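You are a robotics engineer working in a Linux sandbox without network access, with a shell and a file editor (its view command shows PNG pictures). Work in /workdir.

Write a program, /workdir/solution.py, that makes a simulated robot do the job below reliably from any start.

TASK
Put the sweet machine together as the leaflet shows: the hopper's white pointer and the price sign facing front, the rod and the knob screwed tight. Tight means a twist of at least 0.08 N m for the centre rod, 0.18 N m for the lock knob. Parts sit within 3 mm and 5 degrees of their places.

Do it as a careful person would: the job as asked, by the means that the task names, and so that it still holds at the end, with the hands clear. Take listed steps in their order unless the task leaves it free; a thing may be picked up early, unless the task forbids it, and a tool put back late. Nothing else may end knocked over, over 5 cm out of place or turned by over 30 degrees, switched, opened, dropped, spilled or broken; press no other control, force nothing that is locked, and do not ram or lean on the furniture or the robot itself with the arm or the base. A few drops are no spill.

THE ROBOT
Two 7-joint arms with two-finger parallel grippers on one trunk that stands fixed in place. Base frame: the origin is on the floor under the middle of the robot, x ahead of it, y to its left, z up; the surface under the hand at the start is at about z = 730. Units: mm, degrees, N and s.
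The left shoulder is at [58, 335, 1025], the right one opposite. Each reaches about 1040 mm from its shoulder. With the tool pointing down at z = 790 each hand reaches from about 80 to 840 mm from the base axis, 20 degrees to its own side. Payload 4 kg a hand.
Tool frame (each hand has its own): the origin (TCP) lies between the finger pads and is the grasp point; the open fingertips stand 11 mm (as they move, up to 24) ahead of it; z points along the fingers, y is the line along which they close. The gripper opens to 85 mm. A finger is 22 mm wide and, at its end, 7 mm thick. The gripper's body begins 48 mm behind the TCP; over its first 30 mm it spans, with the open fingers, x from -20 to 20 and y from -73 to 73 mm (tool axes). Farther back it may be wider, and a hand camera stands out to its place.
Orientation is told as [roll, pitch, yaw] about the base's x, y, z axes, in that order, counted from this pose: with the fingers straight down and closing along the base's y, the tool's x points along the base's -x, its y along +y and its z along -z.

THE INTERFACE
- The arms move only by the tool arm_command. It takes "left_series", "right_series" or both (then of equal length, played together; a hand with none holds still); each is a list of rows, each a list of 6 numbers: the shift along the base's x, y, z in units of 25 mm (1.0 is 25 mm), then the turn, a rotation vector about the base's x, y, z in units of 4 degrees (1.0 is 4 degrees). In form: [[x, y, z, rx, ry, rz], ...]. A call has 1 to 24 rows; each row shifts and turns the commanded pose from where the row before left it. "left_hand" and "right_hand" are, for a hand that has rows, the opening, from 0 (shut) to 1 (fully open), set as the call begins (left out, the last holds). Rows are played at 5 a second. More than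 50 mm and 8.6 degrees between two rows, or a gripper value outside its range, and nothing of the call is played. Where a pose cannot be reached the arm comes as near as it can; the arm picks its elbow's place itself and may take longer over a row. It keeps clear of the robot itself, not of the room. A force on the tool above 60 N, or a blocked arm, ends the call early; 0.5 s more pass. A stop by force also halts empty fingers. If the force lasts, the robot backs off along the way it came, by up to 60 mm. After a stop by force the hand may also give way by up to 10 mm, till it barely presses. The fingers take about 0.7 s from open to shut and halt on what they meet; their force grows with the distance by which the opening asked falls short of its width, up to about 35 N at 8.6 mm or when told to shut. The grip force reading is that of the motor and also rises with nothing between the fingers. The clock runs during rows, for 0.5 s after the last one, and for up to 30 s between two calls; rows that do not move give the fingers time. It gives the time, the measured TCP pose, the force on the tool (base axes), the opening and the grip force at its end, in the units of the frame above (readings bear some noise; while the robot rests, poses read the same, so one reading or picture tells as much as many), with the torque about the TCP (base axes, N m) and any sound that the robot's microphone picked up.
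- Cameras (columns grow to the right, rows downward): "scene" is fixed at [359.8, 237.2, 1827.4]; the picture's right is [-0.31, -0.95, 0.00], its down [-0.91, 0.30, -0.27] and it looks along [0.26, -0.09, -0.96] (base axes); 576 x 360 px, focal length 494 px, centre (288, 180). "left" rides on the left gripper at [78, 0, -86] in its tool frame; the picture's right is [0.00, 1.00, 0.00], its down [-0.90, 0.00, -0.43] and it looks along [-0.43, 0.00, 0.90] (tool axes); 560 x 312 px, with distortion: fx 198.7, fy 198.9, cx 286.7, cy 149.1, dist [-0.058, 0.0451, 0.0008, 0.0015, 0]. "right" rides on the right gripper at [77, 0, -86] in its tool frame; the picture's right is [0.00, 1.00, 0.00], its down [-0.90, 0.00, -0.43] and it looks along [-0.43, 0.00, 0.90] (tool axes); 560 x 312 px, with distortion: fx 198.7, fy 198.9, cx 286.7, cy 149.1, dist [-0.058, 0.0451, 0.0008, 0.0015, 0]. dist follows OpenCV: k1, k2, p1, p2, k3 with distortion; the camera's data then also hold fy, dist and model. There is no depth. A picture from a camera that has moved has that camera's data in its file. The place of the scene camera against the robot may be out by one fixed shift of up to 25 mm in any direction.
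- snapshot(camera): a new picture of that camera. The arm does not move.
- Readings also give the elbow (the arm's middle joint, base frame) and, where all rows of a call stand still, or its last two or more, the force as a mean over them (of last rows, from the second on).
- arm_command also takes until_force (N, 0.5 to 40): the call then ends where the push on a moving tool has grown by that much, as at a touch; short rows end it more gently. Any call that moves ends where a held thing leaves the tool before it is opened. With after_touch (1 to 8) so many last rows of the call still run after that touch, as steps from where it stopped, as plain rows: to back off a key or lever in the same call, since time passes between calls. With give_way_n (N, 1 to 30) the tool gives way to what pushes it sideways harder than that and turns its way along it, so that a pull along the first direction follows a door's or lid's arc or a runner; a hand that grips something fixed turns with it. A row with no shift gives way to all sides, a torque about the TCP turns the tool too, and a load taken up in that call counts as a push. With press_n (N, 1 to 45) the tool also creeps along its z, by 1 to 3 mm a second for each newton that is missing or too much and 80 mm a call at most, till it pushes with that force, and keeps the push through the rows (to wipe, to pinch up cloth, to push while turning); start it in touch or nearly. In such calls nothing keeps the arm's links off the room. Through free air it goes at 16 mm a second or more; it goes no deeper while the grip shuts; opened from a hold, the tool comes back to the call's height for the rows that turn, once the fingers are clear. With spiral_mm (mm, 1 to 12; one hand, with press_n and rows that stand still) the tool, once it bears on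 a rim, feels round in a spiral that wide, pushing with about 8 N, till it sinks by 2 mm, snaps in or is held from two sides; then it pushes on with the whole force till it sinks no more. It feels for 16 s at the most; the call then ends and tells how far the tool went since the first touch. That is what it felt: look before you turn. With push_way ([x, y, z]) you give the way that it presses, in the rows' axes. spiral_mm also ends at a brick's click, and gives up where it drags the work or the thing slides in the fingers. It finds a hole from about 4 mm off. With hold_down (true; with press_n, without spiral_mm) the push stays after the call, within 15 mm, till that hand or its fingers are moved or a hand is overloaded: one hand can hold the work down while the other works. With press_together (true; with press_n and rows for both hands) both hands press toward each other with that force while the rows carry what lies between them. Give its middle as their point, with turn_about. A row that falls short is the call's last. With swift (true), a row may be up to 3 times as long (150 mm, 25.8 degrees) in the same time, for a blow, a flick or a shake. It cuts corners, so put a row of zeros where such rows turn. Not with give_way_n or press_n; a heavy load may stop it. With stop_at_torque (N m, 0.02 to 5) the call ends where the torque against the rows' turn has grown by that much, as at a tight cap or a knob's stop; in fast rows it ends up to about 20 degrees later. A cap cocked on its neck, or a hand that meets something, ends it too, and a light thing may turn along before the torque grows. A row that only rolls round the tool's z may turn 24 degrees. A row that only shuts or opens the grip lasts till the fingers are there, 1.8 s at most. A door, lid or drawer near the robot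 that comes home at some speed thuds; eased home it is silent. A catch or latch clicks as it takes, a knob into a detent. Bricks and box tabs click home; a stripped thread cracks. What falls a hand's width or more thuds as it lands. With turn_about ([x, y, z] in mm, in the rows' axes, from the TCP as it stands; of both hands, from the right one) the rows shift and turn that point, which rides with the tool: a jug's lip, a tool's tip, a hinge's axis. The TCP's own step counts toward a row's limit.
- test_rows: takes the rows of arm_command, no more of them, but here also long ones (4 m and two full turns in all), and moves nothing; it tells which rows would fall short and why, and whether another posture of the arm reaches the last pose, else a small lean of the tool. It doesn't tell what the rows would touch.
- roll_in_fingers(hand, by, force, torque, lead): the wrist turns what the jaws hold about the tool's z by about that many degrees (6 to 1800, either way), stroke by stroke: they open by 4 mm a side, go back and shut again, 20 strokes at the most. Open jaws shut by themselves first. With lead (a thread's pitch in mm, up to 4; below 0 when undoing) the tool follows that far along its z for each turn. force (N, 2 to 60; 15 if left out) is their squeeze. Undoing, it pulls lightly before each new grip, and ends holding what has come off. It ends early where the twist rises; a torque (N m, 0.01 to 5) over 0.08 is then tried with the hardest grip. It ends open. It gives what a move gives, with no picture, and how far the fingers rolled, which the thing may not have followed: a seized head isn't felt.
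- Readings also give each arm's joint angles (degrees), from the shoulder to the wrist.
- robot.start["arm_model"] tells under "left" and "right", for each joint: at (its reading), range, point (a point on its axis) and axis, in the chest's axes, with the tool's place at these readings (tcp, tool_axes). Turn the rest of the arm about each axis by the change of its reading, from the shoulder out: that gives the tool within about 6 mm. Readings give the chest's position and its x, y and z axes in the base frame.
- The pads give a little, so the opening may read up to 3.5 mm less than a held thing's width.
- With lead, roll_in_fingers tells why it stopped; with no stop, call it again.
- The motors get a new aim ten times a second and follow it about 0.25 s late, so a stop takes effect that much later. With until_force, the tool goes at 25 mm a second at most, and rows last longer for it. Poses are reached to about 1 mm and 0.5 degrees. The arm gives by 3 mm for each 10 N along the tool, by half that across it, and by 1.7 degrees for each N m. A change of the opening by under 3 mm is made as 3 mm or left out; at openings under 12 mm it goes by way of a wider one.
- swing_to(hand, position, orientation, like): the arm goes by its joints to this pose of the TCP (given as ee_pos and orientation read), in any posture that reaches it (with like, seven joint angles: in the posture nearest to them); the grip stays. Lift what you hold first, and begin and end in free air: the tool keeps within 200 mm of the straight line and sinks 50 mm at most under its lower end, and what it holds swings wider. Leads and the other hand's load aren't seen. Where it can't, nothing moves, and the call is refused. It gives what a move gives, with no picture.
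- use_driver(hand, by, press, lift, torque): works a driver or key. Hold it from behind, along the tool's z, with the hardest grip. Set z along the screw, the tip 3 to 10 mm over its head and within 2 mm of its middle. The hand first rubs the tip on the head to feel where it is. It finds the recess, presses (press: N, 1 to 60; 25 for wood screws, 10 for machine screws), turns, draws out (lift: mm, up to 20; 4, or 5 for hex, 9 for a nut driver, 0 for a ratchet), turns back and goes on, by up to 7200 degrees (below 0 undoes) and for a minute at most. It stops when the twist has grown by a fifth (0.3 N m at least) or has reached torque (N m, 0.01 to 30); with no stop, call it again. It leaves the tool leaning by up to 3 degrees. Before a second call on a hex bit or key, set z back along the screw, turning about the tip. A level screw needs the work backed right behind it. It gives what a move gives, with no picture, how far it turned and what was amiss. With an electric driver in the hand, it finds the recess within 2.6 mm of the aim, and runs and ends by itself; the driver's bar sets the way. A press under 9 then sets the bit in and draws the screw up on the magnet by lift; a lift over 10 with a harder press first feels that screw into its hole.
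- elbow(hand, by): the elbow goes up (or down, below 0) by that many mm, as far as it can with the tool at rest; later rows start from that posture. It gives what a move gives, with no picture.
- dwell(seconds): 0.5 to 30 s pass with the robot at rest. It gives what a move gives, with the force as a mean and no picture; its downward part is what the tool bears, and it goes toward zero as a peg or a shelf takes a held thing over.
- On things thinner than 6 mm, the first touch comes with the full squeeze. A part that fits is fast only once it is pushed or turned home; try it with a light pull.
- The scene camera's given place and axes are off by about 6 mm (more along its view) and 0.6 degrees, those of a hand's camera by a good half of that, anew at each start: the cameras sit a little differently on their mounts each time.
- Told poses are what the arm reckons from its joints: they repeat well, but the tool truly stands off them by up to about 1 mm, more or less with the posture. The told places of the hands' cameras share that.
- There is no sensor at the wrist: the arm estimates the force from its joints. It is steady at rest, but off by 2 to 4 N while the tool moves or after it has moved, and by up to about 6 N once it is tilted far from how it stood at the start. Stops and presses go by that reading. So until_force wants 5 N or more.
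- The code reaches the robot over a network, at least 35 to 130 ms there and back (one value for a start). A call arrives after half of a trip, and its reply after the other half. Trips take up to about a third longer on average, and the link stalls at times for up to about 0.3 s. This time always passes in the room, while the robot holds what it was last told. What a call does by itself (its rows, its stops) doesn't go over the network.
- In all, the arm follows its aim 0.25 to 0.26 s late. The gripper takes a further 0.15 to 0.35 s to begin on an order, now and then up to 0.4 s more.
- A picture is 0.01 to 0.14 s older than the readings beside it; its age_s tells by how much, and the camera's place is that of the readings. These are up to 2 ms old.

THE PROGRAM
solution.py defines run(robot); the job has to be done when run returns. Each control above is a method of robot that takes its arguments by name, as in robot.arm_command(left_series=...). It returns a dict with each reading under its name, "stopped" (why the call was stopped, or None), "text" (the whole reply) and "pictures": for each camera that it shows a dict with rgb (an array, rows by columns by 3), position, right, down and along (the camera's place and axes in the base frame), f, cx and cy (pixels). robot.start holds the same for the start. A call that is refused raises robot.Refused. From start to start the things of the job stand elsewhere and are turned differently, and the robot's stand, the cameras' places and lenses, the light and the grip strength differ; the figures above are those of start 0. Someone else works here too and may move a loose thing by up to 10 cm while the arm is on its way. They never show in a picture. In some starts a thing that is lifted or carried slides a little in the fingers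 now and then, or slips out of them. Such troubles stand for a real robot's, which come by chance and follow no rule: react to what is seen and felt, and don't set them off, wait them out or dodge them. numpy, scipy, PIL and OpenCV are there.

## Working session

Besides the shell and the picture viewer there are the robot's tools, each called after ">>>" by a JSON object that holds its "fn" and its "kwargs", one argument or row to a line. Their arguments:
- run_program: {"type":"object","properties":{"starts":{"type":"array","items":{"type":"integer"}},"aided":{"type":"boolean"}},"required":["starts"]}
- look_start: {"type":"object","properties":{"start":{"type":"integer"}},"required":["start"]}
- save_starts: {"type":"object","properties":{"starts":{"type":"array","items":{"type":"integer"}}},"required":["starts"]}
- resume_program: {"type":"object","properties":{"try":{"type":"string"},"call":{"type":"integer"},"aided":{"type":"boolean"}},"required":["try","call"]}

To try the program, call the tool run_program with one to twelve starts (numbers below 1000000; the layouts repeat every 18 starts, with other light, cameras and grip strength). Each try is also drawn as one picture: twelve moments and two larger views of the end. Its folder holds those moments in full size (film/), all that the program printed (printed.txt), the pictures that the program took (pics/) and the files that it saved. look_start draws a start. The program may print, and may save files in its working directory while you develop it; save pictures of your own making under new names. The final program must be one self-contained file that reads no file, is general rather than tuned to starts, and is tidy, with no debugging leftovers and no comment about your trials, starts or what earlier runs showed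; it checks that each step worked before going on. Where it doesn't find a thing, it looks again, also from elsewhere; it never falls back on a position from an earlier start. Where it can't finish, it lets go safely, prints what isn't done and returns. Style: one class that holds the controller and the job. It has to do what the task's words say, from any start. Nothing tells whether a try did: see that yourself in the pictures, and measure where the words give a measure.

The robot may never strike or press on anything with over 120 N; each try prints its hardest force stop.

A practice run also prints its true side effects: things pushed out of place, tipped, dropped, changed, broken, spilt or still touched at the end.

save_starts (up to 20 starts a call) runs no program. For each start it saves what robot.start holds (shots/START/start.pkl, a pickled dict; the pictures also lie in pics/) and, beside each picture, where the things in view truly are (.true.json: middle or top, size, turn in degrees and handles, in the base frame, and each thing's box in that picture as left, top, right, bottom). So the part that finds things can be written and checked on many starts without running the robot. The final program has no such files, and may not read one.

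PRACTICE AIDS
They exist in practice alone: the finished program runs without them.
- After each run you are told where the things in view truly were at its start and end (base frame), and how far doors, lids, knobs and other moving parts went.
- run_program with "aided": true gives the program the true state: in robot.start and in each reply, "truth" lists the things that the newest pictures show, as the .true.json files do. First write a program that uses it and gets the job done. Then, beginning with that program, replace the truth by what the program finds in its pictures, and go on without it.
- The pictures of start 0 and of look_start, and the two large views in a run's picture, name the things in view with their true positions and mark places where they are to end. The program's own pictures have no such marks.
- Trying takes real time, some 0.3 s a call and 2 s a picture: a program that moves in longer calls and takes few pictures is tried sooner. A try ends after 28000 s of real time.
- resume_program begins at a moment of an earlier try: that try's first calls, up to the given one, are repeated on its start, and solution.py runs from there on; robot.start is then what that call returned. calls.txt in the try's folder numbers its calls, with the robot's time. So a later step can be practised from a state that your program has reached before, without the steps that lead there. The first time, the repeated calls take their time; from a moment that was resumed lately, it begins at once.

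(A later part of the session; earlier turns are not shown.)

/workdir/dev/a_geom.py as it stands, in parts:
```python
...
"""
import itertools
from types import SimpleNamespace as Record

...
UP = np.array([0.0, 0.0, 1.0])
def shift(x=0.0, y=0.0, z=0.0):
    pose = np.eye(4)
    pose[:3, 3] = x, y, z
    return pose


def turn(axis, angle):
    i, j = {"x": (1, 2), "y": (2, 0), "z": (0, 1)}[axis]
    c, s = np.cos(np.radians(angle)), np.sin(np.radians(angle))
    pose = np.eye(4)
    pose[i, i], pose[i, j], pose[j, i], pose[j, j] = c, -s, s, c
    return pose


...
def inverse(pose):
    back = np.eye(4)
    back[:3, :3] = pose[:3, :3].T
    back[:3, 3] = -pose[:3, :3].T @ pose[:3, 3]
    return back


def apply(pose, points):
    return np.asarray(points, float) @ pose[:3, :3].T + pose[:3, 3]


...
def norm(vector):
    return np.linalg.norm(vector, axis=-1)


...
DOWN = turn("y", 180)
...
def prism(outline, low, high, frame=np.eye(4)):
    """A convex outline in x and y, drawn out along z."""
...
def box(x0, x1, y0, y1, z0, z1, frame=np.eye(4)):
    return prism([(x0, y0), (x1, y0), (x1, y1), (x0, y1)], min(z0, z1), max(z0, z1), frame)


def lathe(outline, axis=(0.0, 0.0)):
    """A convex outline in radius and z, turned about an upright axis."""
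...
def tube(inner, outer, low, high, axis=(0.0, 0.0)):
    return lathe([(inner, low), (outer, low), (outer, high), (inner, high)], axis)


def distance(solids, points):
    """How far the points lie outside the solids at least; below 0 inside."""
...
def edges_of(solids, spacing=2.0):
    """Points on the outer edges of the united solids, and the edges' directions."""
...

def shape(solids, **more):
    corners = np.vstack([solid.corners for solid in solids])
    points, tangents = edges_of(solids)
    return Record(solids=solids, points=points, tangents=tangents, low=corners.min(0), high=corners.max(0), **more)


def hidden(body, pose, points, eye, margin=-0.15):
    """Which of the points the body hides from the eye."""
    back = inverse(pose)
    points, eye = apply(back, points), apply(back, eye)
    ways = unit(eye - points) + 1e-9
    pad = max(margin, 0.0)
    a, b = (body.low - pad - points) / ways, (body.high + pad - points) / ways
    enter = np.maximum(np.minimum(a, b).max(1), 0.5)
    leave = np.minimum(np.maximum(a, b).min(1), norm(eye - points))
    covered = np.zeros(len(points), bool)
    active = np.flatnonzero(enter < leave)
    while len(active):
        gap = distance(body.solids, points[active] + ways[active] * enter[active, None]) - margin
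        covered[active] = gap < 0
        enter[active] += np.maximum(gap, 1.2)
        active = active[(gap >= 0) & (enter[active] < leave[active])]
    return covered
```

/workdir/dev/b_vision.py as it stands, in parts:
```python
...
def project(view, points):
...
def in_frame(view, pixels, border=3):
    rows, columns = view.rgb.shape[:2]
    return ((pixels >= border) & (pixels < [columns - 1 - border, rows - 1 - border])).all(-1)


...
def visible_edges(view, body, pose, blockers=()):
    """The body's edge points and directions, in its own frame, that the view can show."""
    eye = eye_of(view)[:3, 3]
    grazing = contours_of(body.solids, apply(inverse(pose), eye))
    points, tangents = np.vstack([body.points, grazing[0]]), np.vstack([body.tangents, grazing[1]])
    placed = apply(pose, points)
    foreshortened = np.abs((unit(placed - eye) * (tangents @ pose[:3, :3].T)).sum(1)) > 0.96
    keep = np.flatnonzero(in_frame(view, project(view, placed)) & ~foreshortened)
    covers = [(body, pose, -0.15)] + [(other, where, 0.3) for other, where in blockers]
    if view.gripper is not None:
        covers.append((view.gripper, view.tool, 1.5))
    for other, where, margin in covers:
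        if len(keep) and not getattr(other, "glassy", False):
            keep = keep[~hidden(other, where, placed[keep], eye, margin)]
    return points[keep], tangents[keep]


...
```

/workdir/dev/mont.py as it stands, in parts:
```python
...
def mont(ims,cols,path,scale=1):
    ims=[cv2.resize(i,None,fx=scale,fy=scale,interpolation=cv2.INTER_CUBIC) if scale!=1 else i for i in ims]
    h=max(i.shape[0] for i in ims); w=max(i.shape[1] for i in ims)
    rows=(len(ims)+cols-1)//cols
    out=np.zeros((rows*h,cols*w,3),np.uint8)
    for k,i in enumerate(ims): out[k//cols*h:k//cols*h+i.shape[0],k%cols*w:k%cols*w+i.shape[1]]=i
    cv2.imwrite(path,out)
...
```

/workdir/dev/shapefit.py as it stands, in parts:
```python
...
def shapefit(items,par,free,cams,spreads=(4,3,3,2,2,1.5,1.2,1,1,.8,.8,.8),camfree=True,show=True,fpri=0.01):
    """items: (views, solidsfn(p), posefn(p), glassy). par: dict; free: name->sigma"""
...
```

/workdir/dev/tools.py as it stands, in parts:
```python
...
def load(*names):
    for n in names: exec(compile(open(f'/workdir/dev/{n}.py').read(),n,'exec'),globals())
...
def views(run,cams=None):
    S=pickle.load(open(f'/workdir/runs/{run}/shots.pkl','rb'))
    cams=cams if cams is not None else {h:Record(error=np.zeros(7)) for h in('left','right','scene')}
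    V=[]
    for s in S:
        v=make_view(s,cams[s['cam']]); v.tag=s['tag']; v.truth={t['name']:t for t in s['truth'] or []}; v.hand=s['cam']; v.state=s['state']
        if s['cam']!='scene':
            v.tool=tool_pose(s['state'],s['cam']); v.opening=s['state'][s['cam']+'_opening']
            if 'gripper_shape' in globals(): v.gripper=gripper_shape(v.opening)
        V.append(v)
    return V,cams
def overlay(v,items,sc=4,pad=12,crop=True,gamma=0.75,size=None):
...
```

View /workdir/start0/pics/000_scene.png

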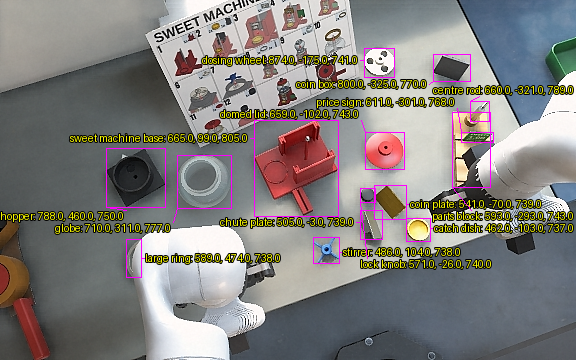

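```bash
cd /workdir; cat tmp/t.py; python tmp/t.py | head -80; cat dev/mont.py dev/crop.py dev/shapefit.py; ls start0 start0/pics shots/0 shots/0/pics; ls runs/007_start2
```

```text
import json,collections
T=collections.defaultdict(dict)
keys=set()
for s in range(18):
    for c in ['scene','left','right']:
        for t in json.load(open(f'shots/{s}/pics/000_{c}.true.json'))['things']:
            T[t['name']][s]=t; keys|=set(t)
print(keys)
for n in T:
    print(n, set(tuple(t['size']) for t in T[n].values()))
    print('  '+'; '.join(f"{s}:{int(t['centre'][0])},{int(t['centre'][1])},{int(t['centre'][2])} y{int(t['yaw'])}"+(f" T{t['tilt']}" if t['tilt'] else '') for s,t in sorted(T[n].items())))
{'centre', 'size', 'box', 'name', 'yaw', 'tilt', 'foot_top_z'}
sweet machine base {(172.0, 162.0, 150.0)}
  0:665,99,805 y-173; 1:564,-105,805 y-91; 2:572,54,805 y-178; 3:703,-71,805 y-94; 4:603,-96,805 y-94; 5:692,57,805 y-91; 6:603,-158,805 y-94; 7:573,-149,805 y-96; 8:565,-161,805 y-176; 9:654,31,805 y-86; 10:666,25,805 y-95; 11:522,-187,805 y-180; 12:471,-114,805 y-98; 13:605,-92,805 y149; 14:577,-129,805 y180; 15:616,-21,805 y-105; 16:629,-80,805 y-6; 17:491,-75,805 y-94
coin box {(65.0, 33.0, 81.0)}
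  0:800,-325,770 y51; 1:432,-198,770 y-102; 2:413,-96,770 y-150; 3:652,-246,770 y20; 4:439,-276,770 y-114; 5:591,-378,770 y-179; 6:452,-576,770 y-142; 7:516,-355,770 y-4; 8:511,-311,770 y99; 9:616,-405,770 y133; 10:655,-439,770 y180; 11:406,-309,770 y-174; 12:313,-180,770 y-177; 13:520,-250,770 y-26; 14:529,-511,770 y-13; 15:811,-290,770 y-107; 16:481,-345,770 y100; 17:342,12,770 y-177
catch dish {(48.0, 48.0, 14.0)}
  0:462,-103,737 y47; 1:356,-153,737 y78; 2:331,-134,737 y87; 3:512,37,737 y-11; 4:526,-305,737 y-84; 5:510,-207,737 y-117; 6:414,-260,737 y-57; 7:410,-291,737 y176; 8:367,-198,737 y-97; 9:463,-278,737 y-122; 10:497,-57,737 y108; 11:328,-220,737 y-144; 12:291,-324,737 y154; 13:434,196,737 y-103; 14:499,-296,737 y22; 15:468,-111,737 y-67; 16:433,-250,737 y14; 17:337,-187,737 y129
chute plate {(65.0, 26.0, 38.0)}
  0:505,-3,739 y178 T38; 1:343,-233,739 y5 T38; 2:535,-425,739 y68 T38; 3:532,-231,739 y168 T38; 4:460,-442,743 y66 T90; 5:510,-92,739 y-36 T38; 6:432,-380,739 y32 T38; 7:388,-579,739 y45 T38; 8:355,-388,739 y-55 T38; 9:699,-110,739 y-95 T38; 10:599,-180,739 y101 T38; 11:319,-539,739 y-158 T38; 12:695,-330,739 y153 T38; 13:648,-337,739 y-117 T38; 14:394,-517,739 y105 T38; 15:402,-414,739 y-144 T38; 16:769,-525,739 y32 T38; 17:391,-443,739 y-86 T38
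coin plate {(65.0, 17.0, 42.0)}
  0:541,-70,739 y-162 T126; 1:403,-507,739 y78 T126; 2:375,-355,738 y-175 T90; 3:549,-449,739 y141 T126; 4:444,-145,739 y-96 T126; 5:700,-403,739 y59 T126; 6:764,-376,739 y77 T126; 7:488,-582,739 y-55 T126; 8:438,-578,739 y-37 T126; 9:811,-456,739 y3 T126; 10:500,-152,739 y19 T126; 11:556,-382,739 y-145 T126; 12:374,-541,739 y52 T126; 13:382,-152,739 y-88 T126; 14:665,-449,739 y-8 T126; 15:385,-200,739 y-116 T126; 16:533,-207,739 y130 T126; 17:498,-461,739 y-6 T126
price sign {(50.0, 3.0, 62.0)}
  0:611,-301,768 y-112; 1:538,-448,768 y-107; 2:454,-298,768 y-97; 3:678,-357,768 y-92; 4:592,-426,768 y-56; 5:551,-302,768 y-90; 6:559,-458,768 y-89; 7:499,-459,768 y-96; 8:487,-465,768 y-90; 9:652,-294,768 y-108; 10:549,-303,768 y-83; 11:437,-465,768 y-90; 12:387,-415,768 y-90; 13:537,-415,768 y-90; 14:529,-412,768 y-89; 15:537,-315,768 y-90; 16:576,-462,768 y-97; 17:468,-339,768 y-94
hopper {(100.0, 114.0, 41.0)}
  0:788,460,750 y103; 1:654,263,750 y0; 2:605,401,750 y31; 3:712,421,750 y105; 4:609,364,750 y178; 5:735,463,750 y27; 6:725,346,750 y-44; 7:592,295,750 y-127; 8:544,298,750 y-108; 9:675,469,750 y-157; 10:678,346,750 y-73; 11:649,272,750 y-92; 12:515,280,750 y2; 13:661,256,750 y12; 14:704,264,750 y-33; 15:668,440,750 y-148; 16:676,342,750 y-56; 17:669,417,750 y38
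dosing wheel {(72.0, 72.0, 22.0)}
  0:874,-175,741 y-170; 1:448,-309,741 y-117; 2:614,-330,741 y-132; 3:945,-298,741 y12; 4:789,-487,741 y100; 5:838,-300,741 y93; 6:750,-486,741 y96; 7:646,-515,741 y156; 8:652,-519,741 y139; 9:841,-170,741 y93; 10:750,-348,741 y-22; 11:624,-542,741 y-109; 12:573,-476,741 y-25; 13:532,-511,741 y-2; 14:828,-450,741 y173; 15:797,-400,741 y135; 16:866,-313,741 y-159; 17:615,-356,741 y-50
stirrer {(66.0, 66.0, 16.0)}
  0:486,104,738 y128; 1:408,-19,738 y-69; 2:368,104,738 y-97; 3:636,81,738 y1; 4:437,30,738 y-90; 5:494,134,738 y10; 6:443,-64,738 y72; 7:409,-22,738 y-130; 8:393,-61,738 y37; 9:508,-147,738 y-86; 10:477,89,738 y-84; 11:312,194,738 y110; 12:279,-85,738 y84; 13:420,-55,738 y78; 14:433,-54,738 y5; 15:444,53,738 y-50; 16:478,15,738 y14; 17:332,99,738 y17
large ring {(100.0, 100.0, 16.0)}
  0:589,474,738 y-148; 1:403,296,738 y179; 2:419,366,738 y-173; 3:566,427,738 y-8; 4:480,317,738 y92; 5:557,488,738 y-80; 6:539,255,738 y-3; 7:431,372,738 y-126; 8:386,313,738 y-164; 9:509,443,738 y-157; 10:609,537,738 y-13; 11:470,237,738 y-166; 12:405,411,738 y2; 13:501,390,738 y-133; 14:502,300,738 y45; 15:452,361,738 y-89; 16:492,323,738 y-104; 17:432,430,738 y16
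globe {(118.0, 118.0, 95.0)}
  0:710,311,777 y10; 1:565,98,777 y-139; 2:578,227,777 y-78; 3:758,167,777 y-89; 4:734,138,777 y75; 5:708,267,777 y-78; 6:595,75,777 y118; 7:609,28,777 y-83; 8:609,31,777 y74; 9:676,272,777 y-80; 10:680,206,777 y-91; 11:471,32,777 y89; 12:475,101,777 y-69; 13:640,111,777 y-89; 14:637,76,777 y88; 15:632,211,777 y-77; 16:675,114,777 y-93; 17:523,128,777 y46
small ring {(88.0, 88.0, 14.0)}
  0:549,319,737 y-121; 1:406,116,737 y94; 2:430,234,737 y-115; 3:571,261,737 y145; 4:448,137,737 y-10; 5:550,320,737 y2; 6:427,113,737 y-144; 7:430,134,737 y-74; 8:380,138,737 y18; 9:516,219,737 y125; 10:531,372,737 y-67; 11:299,-6,737 y88; 12:296,195,737 y19; 13:503,88,737 y-82; 14:454,151,737 y-31; 15:461,205,737 y-172; 16:487,187,737 y-64; 17:325,220,737 y7
domed lid {(88.0, 88.0, 27.0)}
  0:659,-102,743 y-94; 1:595,-282,743 y-101; 2:614,-159,743 y55; 3:755,-239,743 y-91; 4:640,-271,743 y-98; 5:701,-140,743 y95; 6:656,-348,743 y4; 7:683,-346,743 y-72; 8:621,-340,743 y-120; 9:614,-144,743 y8; 10:830,-161,743 y-91; 11:708,-421,743 y106; 12:514,-292,743 y-45; 13:767,-424,743 y-135; 14:597,-311,743 y90; 15:591,-213,743 y91; 16:633,-322,743 y149; 17:449,-230,743 y-87
centre rod {(16.0, 14.0, 105.0)}
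  0:660,-321,789 y-112; 1:589,-464,789 y-107; 2:507,-304,789 y-97; 3:731,-359,789 y-92; 4:636,-396,789 y-56; 5:604,-302,789 y-90; 6:612,-457,789 y-89; 7:552,-465,789 y-96; 8:540,-465,789 y-90; 9:702,-310,789 y-108; 10:602,-297,789 y-83; 11:490,-465,789 y-90; 12:440,-415,789 y-90; 13:590,-415,789 y-90; 14:582,-412,789 y-89; 15:590,-315,789 y-90; 16:629,-468,789 y-97; 17:521,-343,789 y-94
lock knob {(30.0, 30.0, 20.0)}
  0:571,-26,740 y-78; 1:422,-111,740 y-73; 2:439,101,740 y84; 3:562,-148,740 y12; 4:421,-40,740 y65; 5:573,-3,740 y141; 6:449,-173,740 y-149; 7:364,-114,740 y-136; 8:476,-36,740 y-66; 9:462,3,740 y-122; 10:512,8,740 y-91; 11:321,-113,740 y73; 12:305,41,740 y-3; 13:454,-131,740 y76; 14:453,-181,740 y-171; 15:469,-39,740 y138; 16:484,-99,740 y42; 17:309,-91,740 y25
parts block {(80.0, 190.0, 27.0)}
  0:593,-293,743 y-112; 1:519,-442,743 y-107; 2:434,-295,743 y-97; 3:658,-356,743 y-92; 4:575,-437,743 y-56; 5:531,-302,743 y-90; 6:539,-458,743 y-89; 7:480,-457,743 y-96; 8:467,-465,743 y-90; 9:633,-287,743 y-108; 10:529,-306,743 y-83; 11:417,-465,743 y-90; 12:367,-415,743 y-90; 13:517,-415,743 y-90; 14:509,-413,743 y-89; 15:517,-315,743 y-90; 16:557,-460,743 y-97; 17:448,-338,743 y-94
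import sys,pickle,cv2,numpy as np
def mont(ims,cols,path,scale=1):
    ims=[cv2.resize(i,None,fx=scale,fy=scale,interpolation=cv2.INTER_CUBIC) if scale!=1 else i for i in ims]
    h=max(i.shape[0] for i in ims); w=max(i.shape[1] for i in ims)
    rows=(len(ims)+cols-1)//cols
    out=np.zeros((rows*h,cols*w,3),np.uint8)
    for k,i in enumerate(ims): out[k//cols*h:k//cols*h+i.shape[0],k%cols*w:k%cols*w+i.shape[1]]=i
    cv2.imwrite(path,out)
if __name__=='__main__':
    S=pickle.load(open(sys.argv[1]+'/shots.pkl','rb'))
    idx=eval(sys.argv[2]) if len(sys.argv)>2 else range(len(S))
    cols=int(sys.argv[3]) if len(sys.argv)>3 else 3
    sc=float(sys.argv[4]) if len(sys.argv)>4 else 1
    flip=len(sys.argv)>5
    ims=[]
    for i in idx:
        im=S[i]['rgb'][:,:,::-1].copy()
        if flip: im=im[::-1,::-1].copy()
        im=cv2.resize(im,None,fx=sc,fy=sc,interpolation=cv2.INTER_CUBIC)
        cv2.putText(im,f"{i} {S[i]['tag']}",(4,16),0,0.55,(255,0,255),2); ims.append(im)
    mont(ims,cols,'tmp/m.png')
import sys,pickle,cv2,numpy as np
sys.path.insert(0,'/workdir/dev'); from mont import mont
S=pickle.load(open(sys.argv[1]+'/shots.pkl','rb'))
key=sys.argv[2]; half=int(sys.argv[3]); sc=float(sys.argv[4]); cols=int(sys.argv[5])
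ims=[]
for i,s in enumerate(S):
    if not any(s['tag'].startswith(k) for k in key.split(',')): continue
    im=s['rgb'][max(0,119-half):119+half,287-half:287+half,::-1][::-1,::-1]
    im=(255*(im/255.)**0.75).astype(np.uint8)
    im=cv2.resize(im,None,fx=sc,fy=sc,interpolation=cv2.INTER_CUBIC)
    cv2.putText(im,f"{i} {s['tag']}",(4,16),0,0.5,(255,0,255),1); ims.append(im)
mont(ims,cols,sys.argv[6] if len(sys.argv)>6 else 'tmp/m.png'); print(len(ims))
import sys; sys.path.insert(0,'/workdir/dev'); import tools; tools.load('c_grip'); from tools import *
def raw(solids,nom,eye,sp=1.5):
    P=[];T=[];S=[]
    for s,n in zip(solids,nom):
        if s.axis is None:
            for (a,b),(a0,b0) in zip(s.lines,n.lines):
                c=max(1,round(norm(b0-a0)/sp)); P.append(a+np.outer((np.arange(c)+.5)/c,b-a)); T.append(np.tile(unit(b-a),(c,1))); S.append(np.zeros(c,bool))
        else:
            for (r,z),(r0,_) in zip(s.outline,n.outline):
                if r0<=0: continue
                an=np.linspace(0,2*np.pi,max(12,round(2*np.pi*r0/sp)),endpoint=False); c,q=np.cos(an),np.sin(an)
                P.append(np.c_[s.axis[0]+r*c,s.axis[1]+r*q,z+0*c]); T.append(np.c_[-q,c,0*c]); S.append(np.zeros(len(c),bool))
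            off=eye[:2]-n.axis
            for a,b,a0,b0,nr in zip(s.outline,np.roll(s.outline,-1,0),n.outline,np.roll(n.outline,-1,0),n.sides):
                if nr[0]<0.3: continue
                co=(a0[0]-nr[1]/nr[0]*(eye[2]-a0[1]))/norm(off)
                if abs(co)>0.95: continue
                c=max(1,round(norm(b0-a0)/sp)); pr=a+np.outer((np.arange(c)+.5)/c,b-a)
                for sd in(-1,1):
                    an=np.arctan2(off[1],off[0])+sd*np.arccos(co); o=np.array([np.cos(an),np.sin(an)])
                    P.append(np.c_[s.axis+np.outer(pr[:,0],o),pr[:,1]]); T.append(np.tile(unit(np.r_[(b-a)[0]*o,(b-a)[1]]),(c,1))); S.append(np.ones(c,bool))
    return np.vstack(P),np.vstack(T),np.concatenate(S)
def outer(solids,P,T):
    ac=unit(np.cross(T,np.where(np.abs(T[:,2:])>0.9,[1.0,0,0],UP))); an=np.radians(np.arange(16)*22.5+11)[:,None,None]
    return (distance(solids,P+0.3*(np.cos(an)*ac+np.sin(an)*np.cross(T,ac)))<0).sum(0)<=6
def body_of(solids,glassy=False):
    c=np.vstack([s.corners for s in solids]); return Record(solids=solids,low=c.min(0),high=c.max(0),glassy=glassy)
def shapefit(items,par,free,cams,spreads=(4,3,3,2,2,1.5,1.2,1,1,.8,.8,.8),camfree=True,show=True,fpri=0.01):
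    """items: (views, solidsfn(p), posefn(p), glassy). par: dict; free: name->sigma"""
    names=list(free); cn=list(cams) if camfree else []
    sig=np.r_[[free[n] for n in names],np.tile([4,4,4,.5,.5,.5,fpri],len(cn))]
    x0=np.r_[[par[n] for n in names],np.zeros(7*len(cn))]
    x=np.concatenate([[par[n] for n in names]]+[cams[c].error for c in cn])
    def setx(x):
        p=Record(**{**par,**dict(zip(names,x))})
        for i,c in enumerate(cn): cams[c].error=x[len(names)+7*i:len(names)+7*i+7]
        return p
    for spread in spreads:
        H=np.diag(sig**-2.); g=-(x-x0)/sig**2; stat=[]
        for V,sf,pf,gl in items:
            p=setx(x); nom=sf(p); pose=pf(p); body=body_of(nom); data=[]
            for v in V:
                eye=eye_of(v)[:3,3]; le=apply(inverse(pose),eye)
                P,T,S=raw(nom,nom,le); W=apply(pose,P); TW=T@pose[:3,:3].T
                k=np.flatnonzero((outer(nom,P,T)|S)&in_frame(v,project(v,W))&(np.abs((unit(W-eye)*TW).sum(1))<.96))
                if not gl: k=k[~hidden(body,pose,W[k],eye)]
                if v.gripper is not None and len(k): k=k[~hidden(v.gripper,v.tool,W[k],eye,1.5)]
                if len(k)<3: continue
                px,nr,st,co,ln=edge_profiles(v,W[k],TW[k],np.ceil(2.5*spread)); off,tr=nearest_edges(st,co,spread)
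                data.append((v,le,k,px,nr,off,tr*np.minimum(ln,1),P[k]))
            J=np.zeros((len(x),sum(len(d[2]) for d in data)))
            for j in range(len(x)):
                d=np.zeros(len(x)); d[j]=0.02; p=setx(x+d); so=sf(p); po=pf(p)
                same=all(np.array_equal(a.corners,b.corners) and (a.axis is None or np.array_equal(a.outline,b.outline)) for a,b in zip(so,nom))
                if same and np.array_equal(po,pose) and j<len(names): continue
                J[j]=np.concatenate([((project(v,apply(po,P if same else raw(so,nom,le)[0][k]))-px)*nr).sum(1)/0.02 for v,le,k,px,nr,off,w,P in data])
            off=np.concatenate([d[5] for d in data]); w=np.concatenate([d[6] for d in data])
            H+=(J*w)@J.T; g+=(J*w)@off; stat.append((round(w.mean(),2),round(float(np.sqrt((w*off**2).sum()/w.sum())),2)))
        x=x+np.linalg.solve(H,g)*1.3
    setx(x); sd=np.sqrt(np.diag(np.linalg.inv(H)))
    par.update({n:float(v) for n,v in zip(names,x)})
    if show:
        print(' '.join(f'{n}={v:.2f}'+(f'±{s:.1f}' if s>.15 else '') for n,v,s in zip(names,x,sd))); print([(float(a),b) for a,b in stat])
        for c in cn: print(c,np.round(cams[c].error,2))
    return Record(**par)
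def show(items,par,path,cols=4,size=420,pick=None):
    ims=[]; p=Record(**par)
    for V,sf,pf,gl in items:
        b=shape(sf(p),glassy=gl)
        for v in (V if pick is None else [V[i] for i in pick if i<len(V)]): ims.append(overlay(v,[(b,pf(p),())],size=size,pad=6))
    mont(ims,cols,path)
def base_solids(p):
    s=[box(-p.fx,p.fx,p.fy0,p.fy1,0,p.fz),tube(0,p.pr,p.fz,p.pz),tube(0,p.tr,p.pz,p.tz),tube(p.dr0,p.dr1,p.fz,p.dz,(0,p.dy)),
       box(p.hx0,p.hx1,p.hy0,p.sy0,0,p.hz),box(p.hx0,p.hx1,p.sy1,p.hy1,0,p.hz),box(p.hx0,p.sx0,p.sy0,p.sy1,0,p.hz),box(p.sx1,p.hx1,p.sy0,p.sy1,0,p.hz)]
    for g in(-1,1):
        s.append(box(g*p.wx0,g*p.wx1,p.a0,p.b3,p.fz,p.wz))
        for y0,y1,y2,y3 in((p.a0,p.a1,p.a2,p.a3),(p.b0,p.b1,p.b2,p.b3)):
            s+=[box(g*p.cx,g*p.wx0,y0,y1,p.fz,p.wz),box(g*p.cx,g*p.wx0,y2,y3,p.fz,p.wz),box(g*p.gx,g*p.wx0,y1,y2,p.fz,p.wz)]
    return s
BASE=dict(fx=55,fy0=-107,fy1=55,fz=12,pr=4,pz=140,tr=3,tz=150,dr0=25,dr1=27,dz=14,dy=-77,hx0=57,hx1=117,hy0=-62,hy1=-38,sy0=-52,sy1=-48,sx0=61,sx1=113,hz=18,
  wx0=41,wx1=46,wz=95,a0=-46,a1=-43,a2=-39,a3=-36,b0=36,b1=39,b2=43,b3=46,cx=28,gx=33)
def cbox_solids(p):
    return [box(-p.w,p.w,-p.t,p.t,0,p.h),box(-p.bw,p.bw,-p.bd,-p.bd+p.bt,0,p.bh),box(-p.bw,-p.bw+p.bt,-p.bd,-p.t,0,p.bh),box(p.bw-p.bt,p.bw,-p.bd,-p.t,0,p.bh)]
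shots/0:
pics
start.pkl

shots/0/pics:
000_left.json
000_left.png
000_left.true.json
000_right.json
000_right.png
000_right.true.json
000_scene.json
000_scene.png
000_scene.true.json

start0:
pics

start0/pics:
000_left.json
000_left.png
000_right.json
000_right.png
000_scene.json
000_scene.png
calls.txt
film
film.png
pics
printed.txt
shots.pkl
solution.py
```

```bash
cd /workdir; python - <<'E'
import json,pickle
print(json.load(open('shots/0/pics/000_scene.true.json')))
s=pickle.load(open('shots/0/start.pkl','rb'))
print(s.keys()); print(s['arm_model']['left'])
E
cat runs/007_start2/printed.txt | tail -30; cat runs/007_start2/calls.txt | head -10; ls runs/007_start2/pics | head
```

```text
{'time_s': 0.0, 'things': [{'name': 'sweet machine base', 'centre': [665.0, 99.0, 805.0], 'size': [172.0, 162.0, 150.0], 'yaw': -173.0, 'tilt': 0, 'foot_top_z': [730.0, 880.0], 'box': [254, 120, 338, 216]}, {'name': 'coin box', 'centre': [800.0, -325.0, 770.0], 'size': [65.0, 33.0, 81.0], 'yaw': 51.0, 'tilt': 0, 'foot_top_z': [730.0, 811.0], 'box': [433, 54, 470, 81]}, {'name': 'catch dish', 'centre': [462.0, -103.0, 737.0], 'size': [48.0, 48.0, 14.0], 'yaw': 47.0, 'tilt': 0, 'foot_top_z': [730.0, 744.0], 'box': [406, 218, 430, 241]}, {'name': 'chute plate', 'centre': [505.0, -3.0, 739.0], 'size': [65.0, 26.0, 38.0], 'yaw': 178.0, 'tilt': 38, 'foot_top_z': [716.0, 762.0], 'box': [360, 210, 382, 239]}, {'name': 'coin plate', 'centre': [541.0, -70.0, 739.0], 'size': [65.0, 17.0, 42.0], 'yaw': -162.0, 'tilt': 126, 'foot_top_z': [719.0, 758.0], 'box': [374, 185, 406, 219]}, {'name': 'price sign', 'centre': [611.0, -301.0, 768.0], 'size': [50.0, 3.0, 62.0], 'yaw': -112.0, 'tilt': 0, 'foot_top_z': [737.0, 799.0], 'box': [461, 132, 493, 142]}, {'name': 'hopper', 'centre': [788.0, 460.0, 750.0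], 'size': [100.0, 114.0, 41.0], 'yaw': 103.0, 'tilt': 0, 'foot_top_z': [730.0, 771.0], 'box': [106, 148, 165, 207]}, {'name': 'dosing wheel', 'centre': [874.0, -175.0, 741.0], 'size': [72.0, 72.0, 22.0], 'yaw': -170.0, 'tilt': 0, 'foot_top_z': [730.0, 752.0], 'box': [364, 48, 394, 77]}, {'name': 'stirrer', 'centre': [486.0, 104.0, 738.0], 'size': [66.0, 66.0, 16.0], 'yaw': 128.0, 'tilt': 0, 'foot_top_z': [730.0, 746.0], 'box': [313, 237, 339, 263]}, {'name': 'large ring', 'centre': [589.0, 474.0, 738.0], 'size': [100.0, 100.0, 16.0], 'yaw': -148.0, 'tilt': 0, 'foot_top_z': [730.0, 746.0], 'box': [126, 239, 141, 277]}, {'name': 'globe', 'centre': [710.0, 311.0, 777.0], 'size': [118.0, 118.0, 95.0], 'yaw': 10.0, 'tilt': 0, 'foot_top_z': [730.0, 825.0], 'box': [177, 155, 231, 208]}, {'name': 'small ring', 'centre': [549.0, 319.0, 737.0], 'size': [88.0, 88.0, 14.0], 'yaw': -121.0, 'tilt': 0, 'foot_top_z': [730.0, 744.0]}, {'name': 'domed lid', 'centre': [659.0, -102.0, 743.0], 'size': [88.0, 88.0, 27.0], 'yaw': -94.0, 'tilt': 0, 'foot_top_z': [730.0, 757.0], 'box': [365, 132, 404, 169]}, {'name': 'centre rod', 'centre': [660.0, -321.0, 789.0], 'size': [16.0, 14.0, 105.0], 'yaw': -112.0, 'tilt': 0, 'foot_top_z': [737.0, 842.0], 'box': [470, 101, 489, 121]}, {'name': 'lock knob', 'centre': [571.0, -26.0, 740.0], 'size': [30.0, 30.0, 20.0], 'yaw': -78.0, 'tilt': 0, 'foot_top_z': [730.0, 750.0], 'box': [360, 188, 375, 202]}, {'name': 'parts block', 'centre': [593.0, -293.0, 743.0], 'size': [80.0, 190.0, 27.0], 'yaw': -112.0, 'tilt': 0, 'foot_top_z': [730.0, 757.0], 'box': [452, 112, 490, 187]}]}
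dict_keys(['stopped', 'text', 't', 'left_ee_pos', 'left_orientation', 'left_contact_force', 'left_moment', 'left_opening', 'left_grasp_force', 'left_joint angles', 'left_elbow', 'right_ee_pos', 'right_orientation', 'right_contact_force', 'right_moment', 'right_opening', 'right_grasp_force', 'right_joint angles', 'right_elbow', 'chest position', 'chest axes', 'pictures', 'arm_model'])
{'at': [-22.76, 15.85, -35.07, 92.76, 9.35, 74.43, 166.27], 'range': [[-175.0, 175.0], [-126.0, 126.0], [-175.0, 175.0], [2.0, 145.0], [-175.0, 175.0], [-117.0, 117.0], [-175.0, 175.0]], 'point': [[60.0, 330.0, -128.4], [57.9, 335.0, 0.0], [108.5, 363.1, 202.4], [160.2, 379.1, 405.8], [353.9, 325.0, 350.6], [452.9, 300.5, 322.0], [452.6, 300.3, 154.5]], 'axis': [[0.0, 0.0, -1.0], [-0.3869, 0.9221, 0.0], [0.2519, 0.1057, 0.962], [0.193, 0.9686, -0.157], [0.9351, -0.23, -0.2696], [0.2388, 0.9711, -0.0005], [-0.0013, -0.0002, -1.0]], 'slides': [False, False, False, False, False, False, False], 'tcp': [452.5, 300.3, 12.5], 'tool_axes': [[-1.0, 0.0014, 0.0013], [0.0014, 1.0, -0.0002], [-0.0013, -0.0002, -1.0]]}
short right [ 474. -300.  980.] [ 474. -301.  978.] 0.2
short left [628. 363. 980.] [626. 364. 978.] 0.2
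1 1.6 s arm_command
2 18.3 s swing_to
3 20.1 s arm_command
4 20.2 s snapshot
5 21.8 s arm_command
6 25.7 s swing_to
7 27.4 s arm_command
8 27.5 s snapshot
9 29.2 s arm_command
10 33.8 s swing_to
000_left.json
000_left.png
000_right.json
000_right.png
000_scene.json
000_scene.png
005_right.json
005_right.png
010_right.json
010_right.png
```

```bash
cd /workdir; python - <<'E'
import cv2,sys
sys.path.insert(0,'dev')
from mont import mont
mont([cv2.imread(f'shots/{s}/pics/000_scene.png') for s in range(1,13)],3,'tmp/m.png')
E
```

```text
(no output)
```

View /workdir/tmp/m.png

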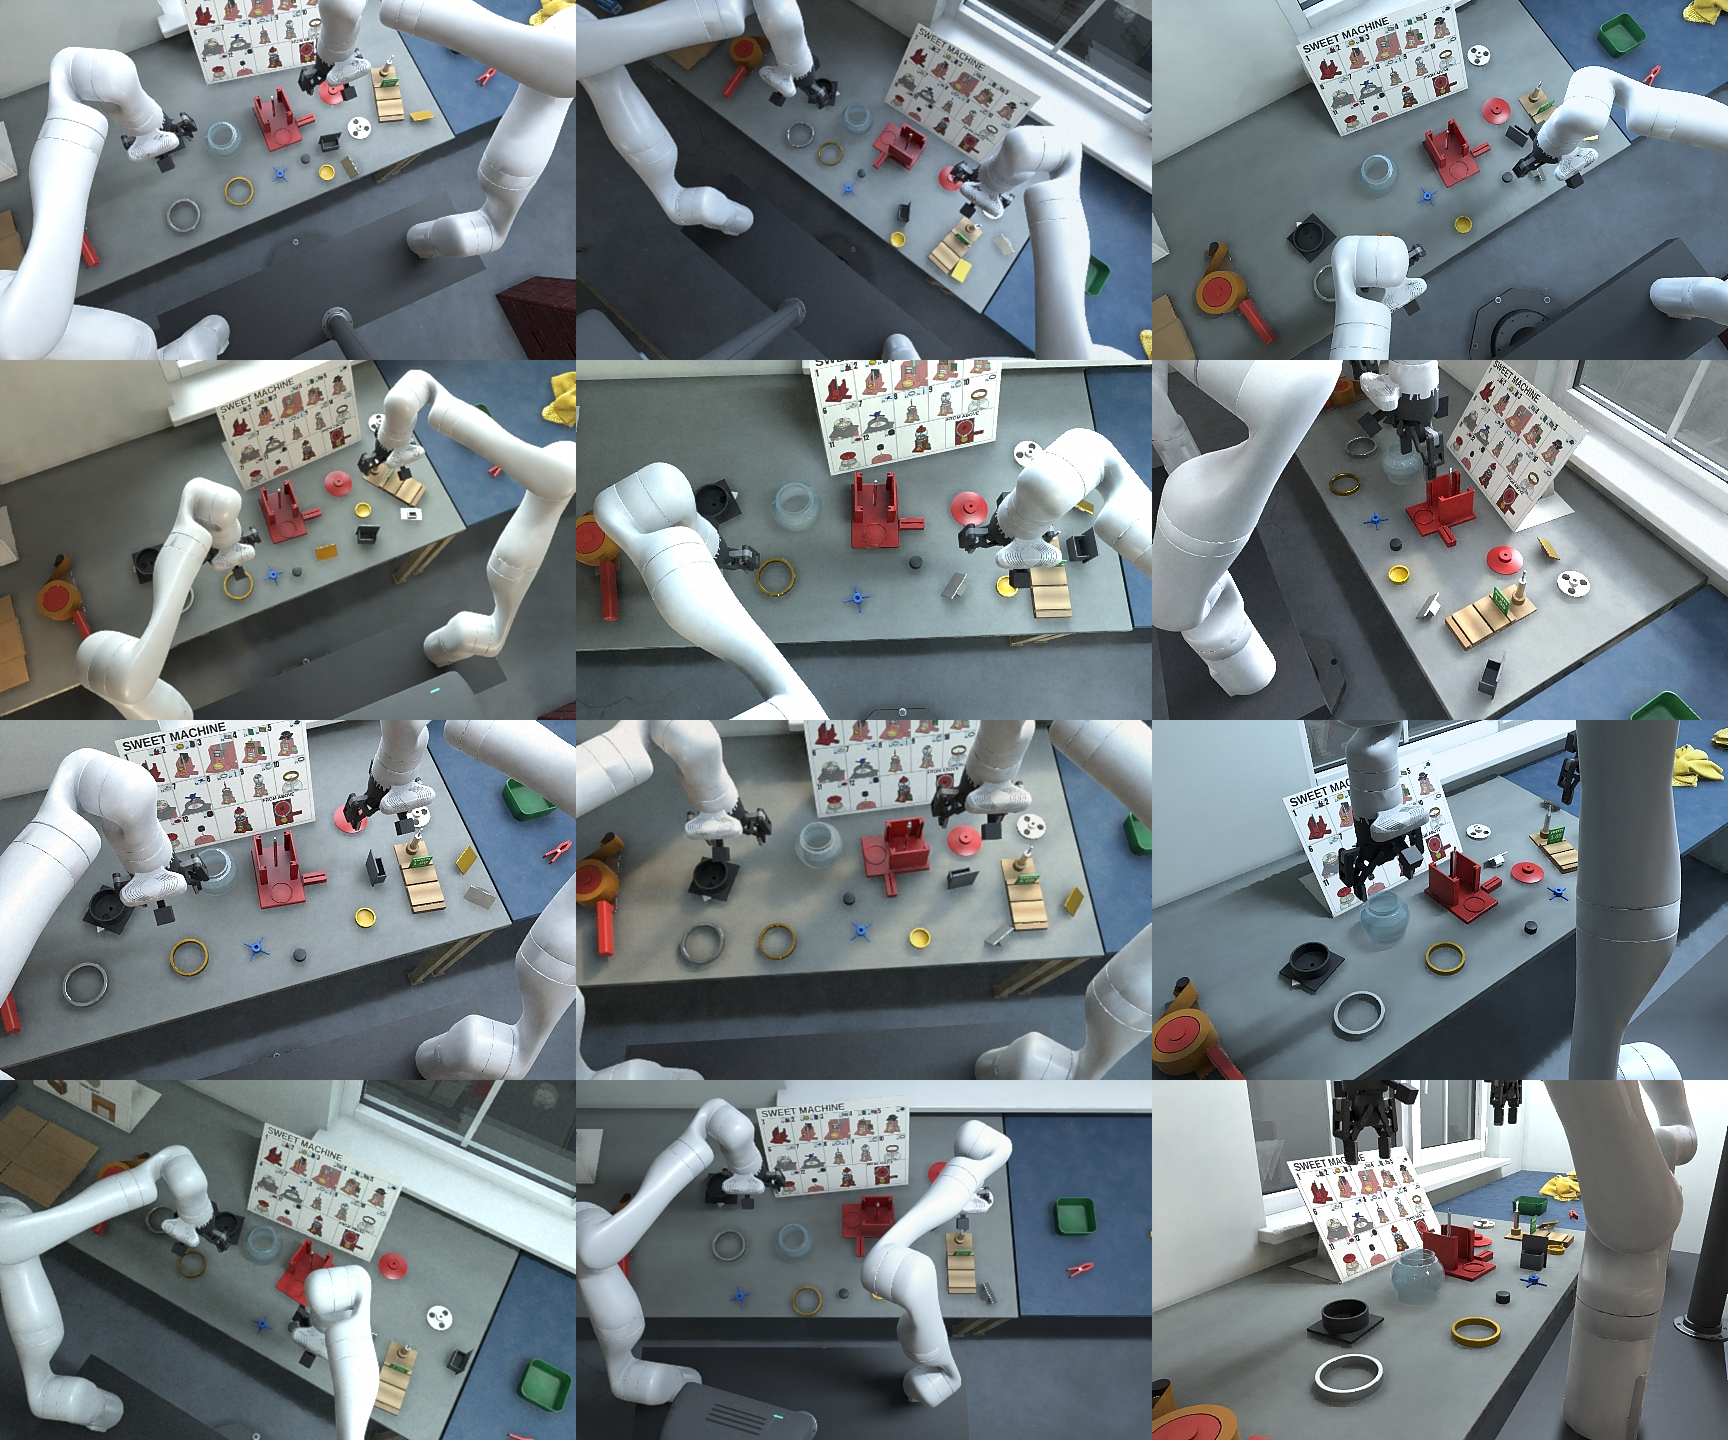

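```bash
cd /workdir; cat > dev/c_grip.py <<'E'


# ---------------------------------------------------------------- the gripper


def fingertip(opening):
    """How far the fingertips stand ahead of the TCP."""
    return np.sqrt(57.5 ** 2 - (opening / 2 - 5.7) ** 2) - 33.0


@functools.lru_cache(maxsize=None)
def gripper_shape(opening):
    half, tip = opening / 2, fingertip(opening)
    knuckle = np.array([62.0, -87.0]) + (1 - opening / 85) * np.array([-6.0, 23.5])
    solids = [box(-20, 20, -22, 22, -100, -60), box(-30, 30, -38, 38, -100, -74), tube(0, 47, -360, -92),
              box(20, 95, -22, 22, -112, -70), box(30, 92, -46, 46, -172, -140), box(-67, -30, -25, 25, -127, -83)]
    for side in (-1, 1):
        plane = np.array([[0, 0, side, 0], [side, 0, 0, 0], [0, 1, 0, 0], [0, 0, 0, 1.0]])
        solids += [
            prism([(half, tip), (half + 7.5, tip), (half + 8.5, tip - 38), (half, tip - 38)], -11, 11, plane),
            prism([(half + 1, tip - 37), (half + 14, tip - 34), (half + 32, tip - 47), (half + 32, tip - 57),
                   (half + 1, tip - 51)], -14, 14, plane),
            prism([(half + 32, tip - 49), (half + 19, tip - 53), knuckle + [-30, -6], knuckle + [7, -5],
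                   knuckle + [7, 3]], -14, 14, plane),
            prism([(half + 1, tip - 41), (half + 14, tip - 43), (21, -80), (6, -75)], -20, 20, plane)]
    return shape(solids, spacing=5.0, seen=solids[:2] + solids[6:])
E
python - <<'E'
import re
s=open('/workdir/dev/a_geom.py').read()
s=s.replace("import itertools\n","import functools\nimport itertools\n")
s=s.replace('''def shape(solids, **more):
    corners = np.vstack([solid.corners for solid in solids])
    points, tangents = edges_of(solids)
    return Record(solids=solids, points=points, tangents=tangents, low=corners.min(0), high=corners.max(0), **more)
''','''def shape(solids, spacing=2.0, seen=None, glassy=False):
    """A body; seen are the solids that can hide something from a camera."""
    corners = np.vstack([solid.corners for solid in solids])
    points, tangents = edges_of(solids, spacing)
    return Record(solids=solids, seen=seen or solids, glassy=glassy, points=points, tangents=tangents,
                  low=corners.min(0), high=corners.max(0))


def clearance(body, pose, other, where, enough=20.0):
    """The gap between two bodies, up to enough."""
    gap = enough
    for a, b, between in ((body, other, inverse(where) @ pose), (other, body, inverse(pose) @ where)):
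        points = apply(between, a.points)
        points = points[((points > b.low - gap) & (points < b.high + gap)).all(1)]
        if len(points):
            gap = min(gap, distance(b.solids, points).min())
    return gap
''')
s=s.replace("gap = distance(body.solids, points[active]","gap = distance(body.seen, points[active]")
open('/workdir/dev/a_geom.py','w').write(s)
s=open('/workdir/dev/b_vision.py').read()
s=s.replace('not getattr(other, "glassy", False)','not other.glassy')
open('/workdir/dev/b_vision.py','w').write(s)
s=open('/workdir/dev/tools.py').read()
s=s.replace("gripper_shape(v.opening)","gripper_shape(round(v.opening))")
open('/workdir/dev/tools.py','w').write(s)
s=open('/workdir/dev/shapefit.py').read()
s=s.replace("return Record(solids=solids,low","return Record(solids=solids,seen=solids,low")
open('/workdir/dev/shapefit.py','w').write(s)
E
cat > dev/d_parts.py <<'E'


# ---------------------------------------------------------------- the parts
# A part's frame stands as in the finished machine: z up from its underside, the front toward -y.

TABLE = 730.0
ALL_ROUND = range(0, 360, 15)
SIDEWAYS = np.array([[0, 0, 1, 0], [1, 0, 0, 0], [0, 1, 0, 0], [0, 0, 0, 1.0]])


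def base_solids():
    solids = [box(-55, 55, -106.5, 55.5, 0, 10), tube(0, 4, 10, 139), tube(0, 2.8, 139, 150),
              tube(25.3, 27.2, 10, 14, (0, -76.6)), box(58, 116.5, -62, -52, 0, 20), box(58, 116.5, -48.2, -38, 0, 20),
              box(58, 61.5, -52, -48.2, 0, 20), box(113.3, 116.5, -52, -48.2, 0, 20)]
    for side in (-1, 1):
        solids.append(box(side * 41, side * 46, -46.3, 46.3, 10, 95))
        for end in (-1, 1):
            solids += [box(side * 28.5, side * 41, end * 43.3, end * 46.3, 10, 95),
                       box(side * 33.2, side * 41, end * 38.7, end * 43.3, 10, 95),
                       box(side * 28.5, side * 41, end * 35.7, end * 38.7, 10, 95)]
    return solids


def block_solids():
    steps = [(-95, -82), (-78, -32), (-28, 18), (22, 35)]
    return [box(-40, 40, -95, 95, 0, 7), tube(9, 15, 7, 27, (0, 73))] + [box(-40, 40, a, b, 7, 18) for a, b in steps]


def plate(width, height):
    return box(-width / 2, width / 2, -1.5, 1.5, 0, height)


def grasps(point, width, leans, headings, bite=8.0, spare=10.0, ledge=0.0, sunk=True, cost=0.0):
    """Ways to take a part. The fingers close along y, turned by a heading, and lean about that line.

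    With sunk, the point's z is the lowest that the fingers get; else the pads reach past it by bite.
    ledge is the height over the table at which the machine stops the fingers.
    """
    found = []
    for lean, facing in itertools.product(leans, headings):
        depth = bite * np.cos(np.radians(lean)) + 11 * abs(np.sin(np.radians(lean)))
        centre = np.add(point, depth * UP * sunk)
        pose = turn("z", facing) @ shift(*centre) @ turn("y", lean) @ DOWN @ shift(z=bite - fingertip(width))
        found.append(Record(pose=pose, width=width, opening=min(width + 2 * spare, 85.0), lowest=centre[2] - depth,
                            ledge=ledge, cost=cost + (lean / 25) ** 2 * sunk))
    return found


def round_grasps(width, lowest, most=30, **more):
    return grasps((0, 0, lowest), width, range(-most, most + 1, 5), ALL_ROUND, **more)


def wall_grasps(inner, outer, lowest, most, **more):
    return [grasp for side in (-1, 1) for grasp in grasps(
        (0, side * (inner + outer - 1.4) / 2, lowest), outer - inner + 1.4, range(-most, most + 1, 5), ALL_ROUND, **more)]


def edge_grasps(height):
    """A plate by its side edges: at its top to set it in, at its middle to turn it over."""
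    return (grasps((0, 0, height - 17), 65, range(-40, 41, 5), (90, 270), ledge=95)
            + grasps((0, 0, height / 2), 65, [*range(-130, -44, 5), *range(45, 131, 5)], (90, 270),
                     bite=5, ledge=np.inf, sunk=False))


def part(solids, seat, entry, holds, turns=(0,), rests=(0,), glassy=False):
    """seat is its place in the base's frame; entry how far over that it first meets the machine.

    turns are the turns about z that are as good as the seat, rests the tilts about x at which it lies still.
    """
    body = shape(solids, glassy=glassy)
    corners = np.vstack([solid.corners for solid in solids])
    middle = (body.low + body.high) / 2
    lying = []
    for tilt in rests:
        tilted = turn("x", tilt) @ shift(*-middle)
        lying.append(shift(z=TABLE - apply(tilted, corners)[:, 2].min()) @ tilted)
    return Record(body=body, seat=seat, entry=entry, grasps=holds, turns=turns, rests=lying, middle=middle)


def catalogue():
    """The parts in the leaflet's order."""
    hexagon = [(8.08 * np.cos(a), 8.08 * np.sin(a)) for a in np.radians(range(0, 360, 60))]
    thin = dict(bite=5, spare=7)
    return {
        "catch dish": part(
            [tube(0, 24, 0, 3), tube(21, 24, 3, 14)], shift(0, -76.6, 10), 4,
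            round_grasps(48, 5.5, 15, bite=6, spare=7), ALL_ROUND),
        "coin box": part(
            [plate(65, 81), box(-26, 26, -31.5, -28.5, 0, 40), box(-26, -23, -28.5, -1.5, 0, 40),
             box(23, 26, -28.5, -1.5, 0, 40), box(-23, 23, -28.5, -1.5, 0, 3)], shift(0, 41, 10), 85,
            grasps((0, 0, 66), 65, range(-40, 41, 5), (90, 270), ledge=95)),
        "chute plate": part(
            [plate(65, 38), box(-13.5, 13.5, -24.5, -1.5, 19.5, 22), box(-13.5, 13.5, -24.5, -1.5, 33.5, 36),
             box(-13.5, -11, -24.5, -1.5, 22, 33.5), box(11, 13.5, -24.5, -1.5, 22, 33.5)], shift(0, -41, 10), 85,
            edge_grasps(38), rests=(40.3, -90)),
        "price sign": part(
            [plate(50, 62)], shift(87.4, -50.1, 10), 10,
            grasps((0, 0, 44), 3, range(-30, 31, 5), (0, 180), bite=10)),
        "coin plate": part(
            [plate(65, 42), box(-16, 16, -15.5, -1.5, 16.7, 22.7)], shift(0, -41, 48), 47,
            edge_grasps(42), rests=(50, 90, 126)),
        "hopper": part(
            [tube(4.3, 10, 0, 5), box(-50, 50, -50, 50, 5, 11), tube(38, 42, 11, 41),
             prism([(-11, -50), (0, -64), (11, -50)], 5, 11)], shift(z=90), 60,
            wall_grasps(38, 42, 20, 30, spare=7)),
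        "dosing wheel": part(
            [tube(4.3, 36, 0, 10.7), tube(4.3, 11, 10.7, 22)], shift(z=101), 49,
            round_grasps(22, 12, 35, bite=6, spare=7), (0, 120, 240)),
        "stirrer": part(
            [tube(4.3, 11, 0, 16), box(-33, -10, -2, 2, 0, 4.4), box(10, 33, -2, 2, 0, 4.4),
             box(-2, 2, -33, -10, 0, 4.4), box(-2, 2, 10, 33, 0, 4.4)], shift(z=123), 27,
            round_grasps(22, 5.5, bite=6, spare=7), (0, 90, 180, 270)),
        "large ring": part(
            [tube(43, 50, 0, 16)], shift(z=101), 49, wall_grasps(43, 50, 9, 10, ledge=131, **thin), ALL_ROUND),
        "centre rod": part(
            [prism(hexagon, 0, 72.5), tube(0, 2.8, 72.5, 105)], shift(z=139), 11,
            grasps((0, 0, 45), 14, range(-20, 21, 5), range(0, 360, 60), bite=14, spare=8), ALL_ROUND),
        "globe": part(
            [tube(43, 46.5, 0, 12), lathe([(43, 12), (46.5, 12), (56, 28), (52, 28)]),
             lathe([(52, 28), (56, 28), (59, 42), (55, 42)]), lathe([(55, 42), (59, 42), (56, 60), (52, 60)]),
             lathe([(52, 60), (56, 60), (46, 80), (33, 80)]), tube(33, 37.5, 80, 95)], shift(z=117), 127,
            round_grasps(75, 81.5, 20), ALL_ROUND, glassy=True),
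        "small ring": part(
            [tube(38.2, 44, 0, 14)], shift(z=197), 47, wall_grasps(38.2, 44, 7.5, 10, ledge=212, **thin), ALL_ROUND),
        "domed lid": part(
            [tube(3.5, 30, 0, 6), lathe([(3.5, 6), (44, 6), (44, 8.6), (15.6, 17), (3.5, 17)]),
             tube(3.5, 15.6, 17, 27)], shift(z=206), 38, round_grasps(31.2, 18, bite=6, spare=7), ALL_ROUND),
        "lock knob": part(
            [tube(0, 14.8, 0, 20)], shift(z=233), 11, round_grasps(29.6, 4, 20, spare=7), ALL_ROUND),
    }
E
cat > tmp/o.py <<'E'
import sys; sys.path.insert(0,'dev'); import tools; tools.load('c_grip','d_parts'); from tools import *
import time
t=time.time(); PARTS=catalogue(); print(time.time()-t)
V,cams=views('007_start2'); cams.pop('scene')
W,c4=views('006_start4'); cams['r4']=c4['right']
for k,e in pickle.load(open('tmp/cams.pkl','rb')).items(): cams[k].error=e
def tpose(t,mid):
    tilt=t['tilt']
    if t['name']=='chute plate' and tilt==90: tilt=-90
    return shift(*t['centre'])@turn('z',t['yaw'])@turn('x',tilt)@shift(*-mid)
ims=[]
for n,p in PARTS.items():
    print(n,len(p.grasps),len(p.body.points),np.round(p.body.high-p.body.low,1),[np.round(apply(r,p.middle),1) for r in p.rests])
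    for VV in (V[:82],W[:26]):
        if VV is not V[:82] and len(VV)==26 and n not in('coin plate','chute plate','coin box'): continue
        L=[v for v in VV if n in v.truth and v.hand!='scene' and in_frame(v,project(v,v.truth[n]['centre']),60) and project(v,v.truth[n]['centre'])[1]<160]
        L.sort(key=lambda v:norm(v.told[:3,3]-v.truth[n]['centre']))
        for v in L[:3:2]: ims.append(overlay(v,[(p.body,tpose(v.truth[n],p.middle),())],size=260,pad=5))
mont(ims,7,'tmp/m.png')
E
export OMP_NUM_THREADS=1; python tmp/o.py
```

```text
0.09337925910949707
catch dish 168 216 [48. 48. 14.] [array([  0.,   0., 737.])]
coin box 34 480 [65. 33. 81.] [array([  0. ,   0. , 770.5])]
chute plate 106 340 [65. 26. 38.] [array([  0.,   0., 738.]), array([  0.,   0., 743.])]
price sign 26 232 [50.  3. 62.] [array([  0.,   0., 761.])]
coin plate 106 286 [65. 17. 42.] [array([  0. ,   0. , 739.3]), array([  0. ,   0. , 738.5]), array([  0. ,   0. , 737.9])]
hopper 624 727 [100. 114.  41.] [array([  0. ,   0. , 750.5])]
dosing wheel 360 289 [72. 72. 22.] [array([  0.,   0., 741.])]
stirrer 312 315 [66. 66. 16.] [array([  0.,   0., 738.])]
large ring 240 584 [100. 100.  16.] [array([  0.,   0., 738.])]
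centre rod 54 276 [ 16.2  14.  105. ] [array([  0. ,   0. , 782.5])]
globe 216 856 [118. 118.  95.] [array([  0. ,   0. , 777.5])]
small ring 240 516 [88. 88. 14.] [array([  0.,   0., 737.])]
domed lid 312 443 [88. 88. 27.] [array([  0. ,   0. , 743.5])]
lock knob 216 92 [29.6 29.6 20. ] [array([  0.,   0., 740.])]
```

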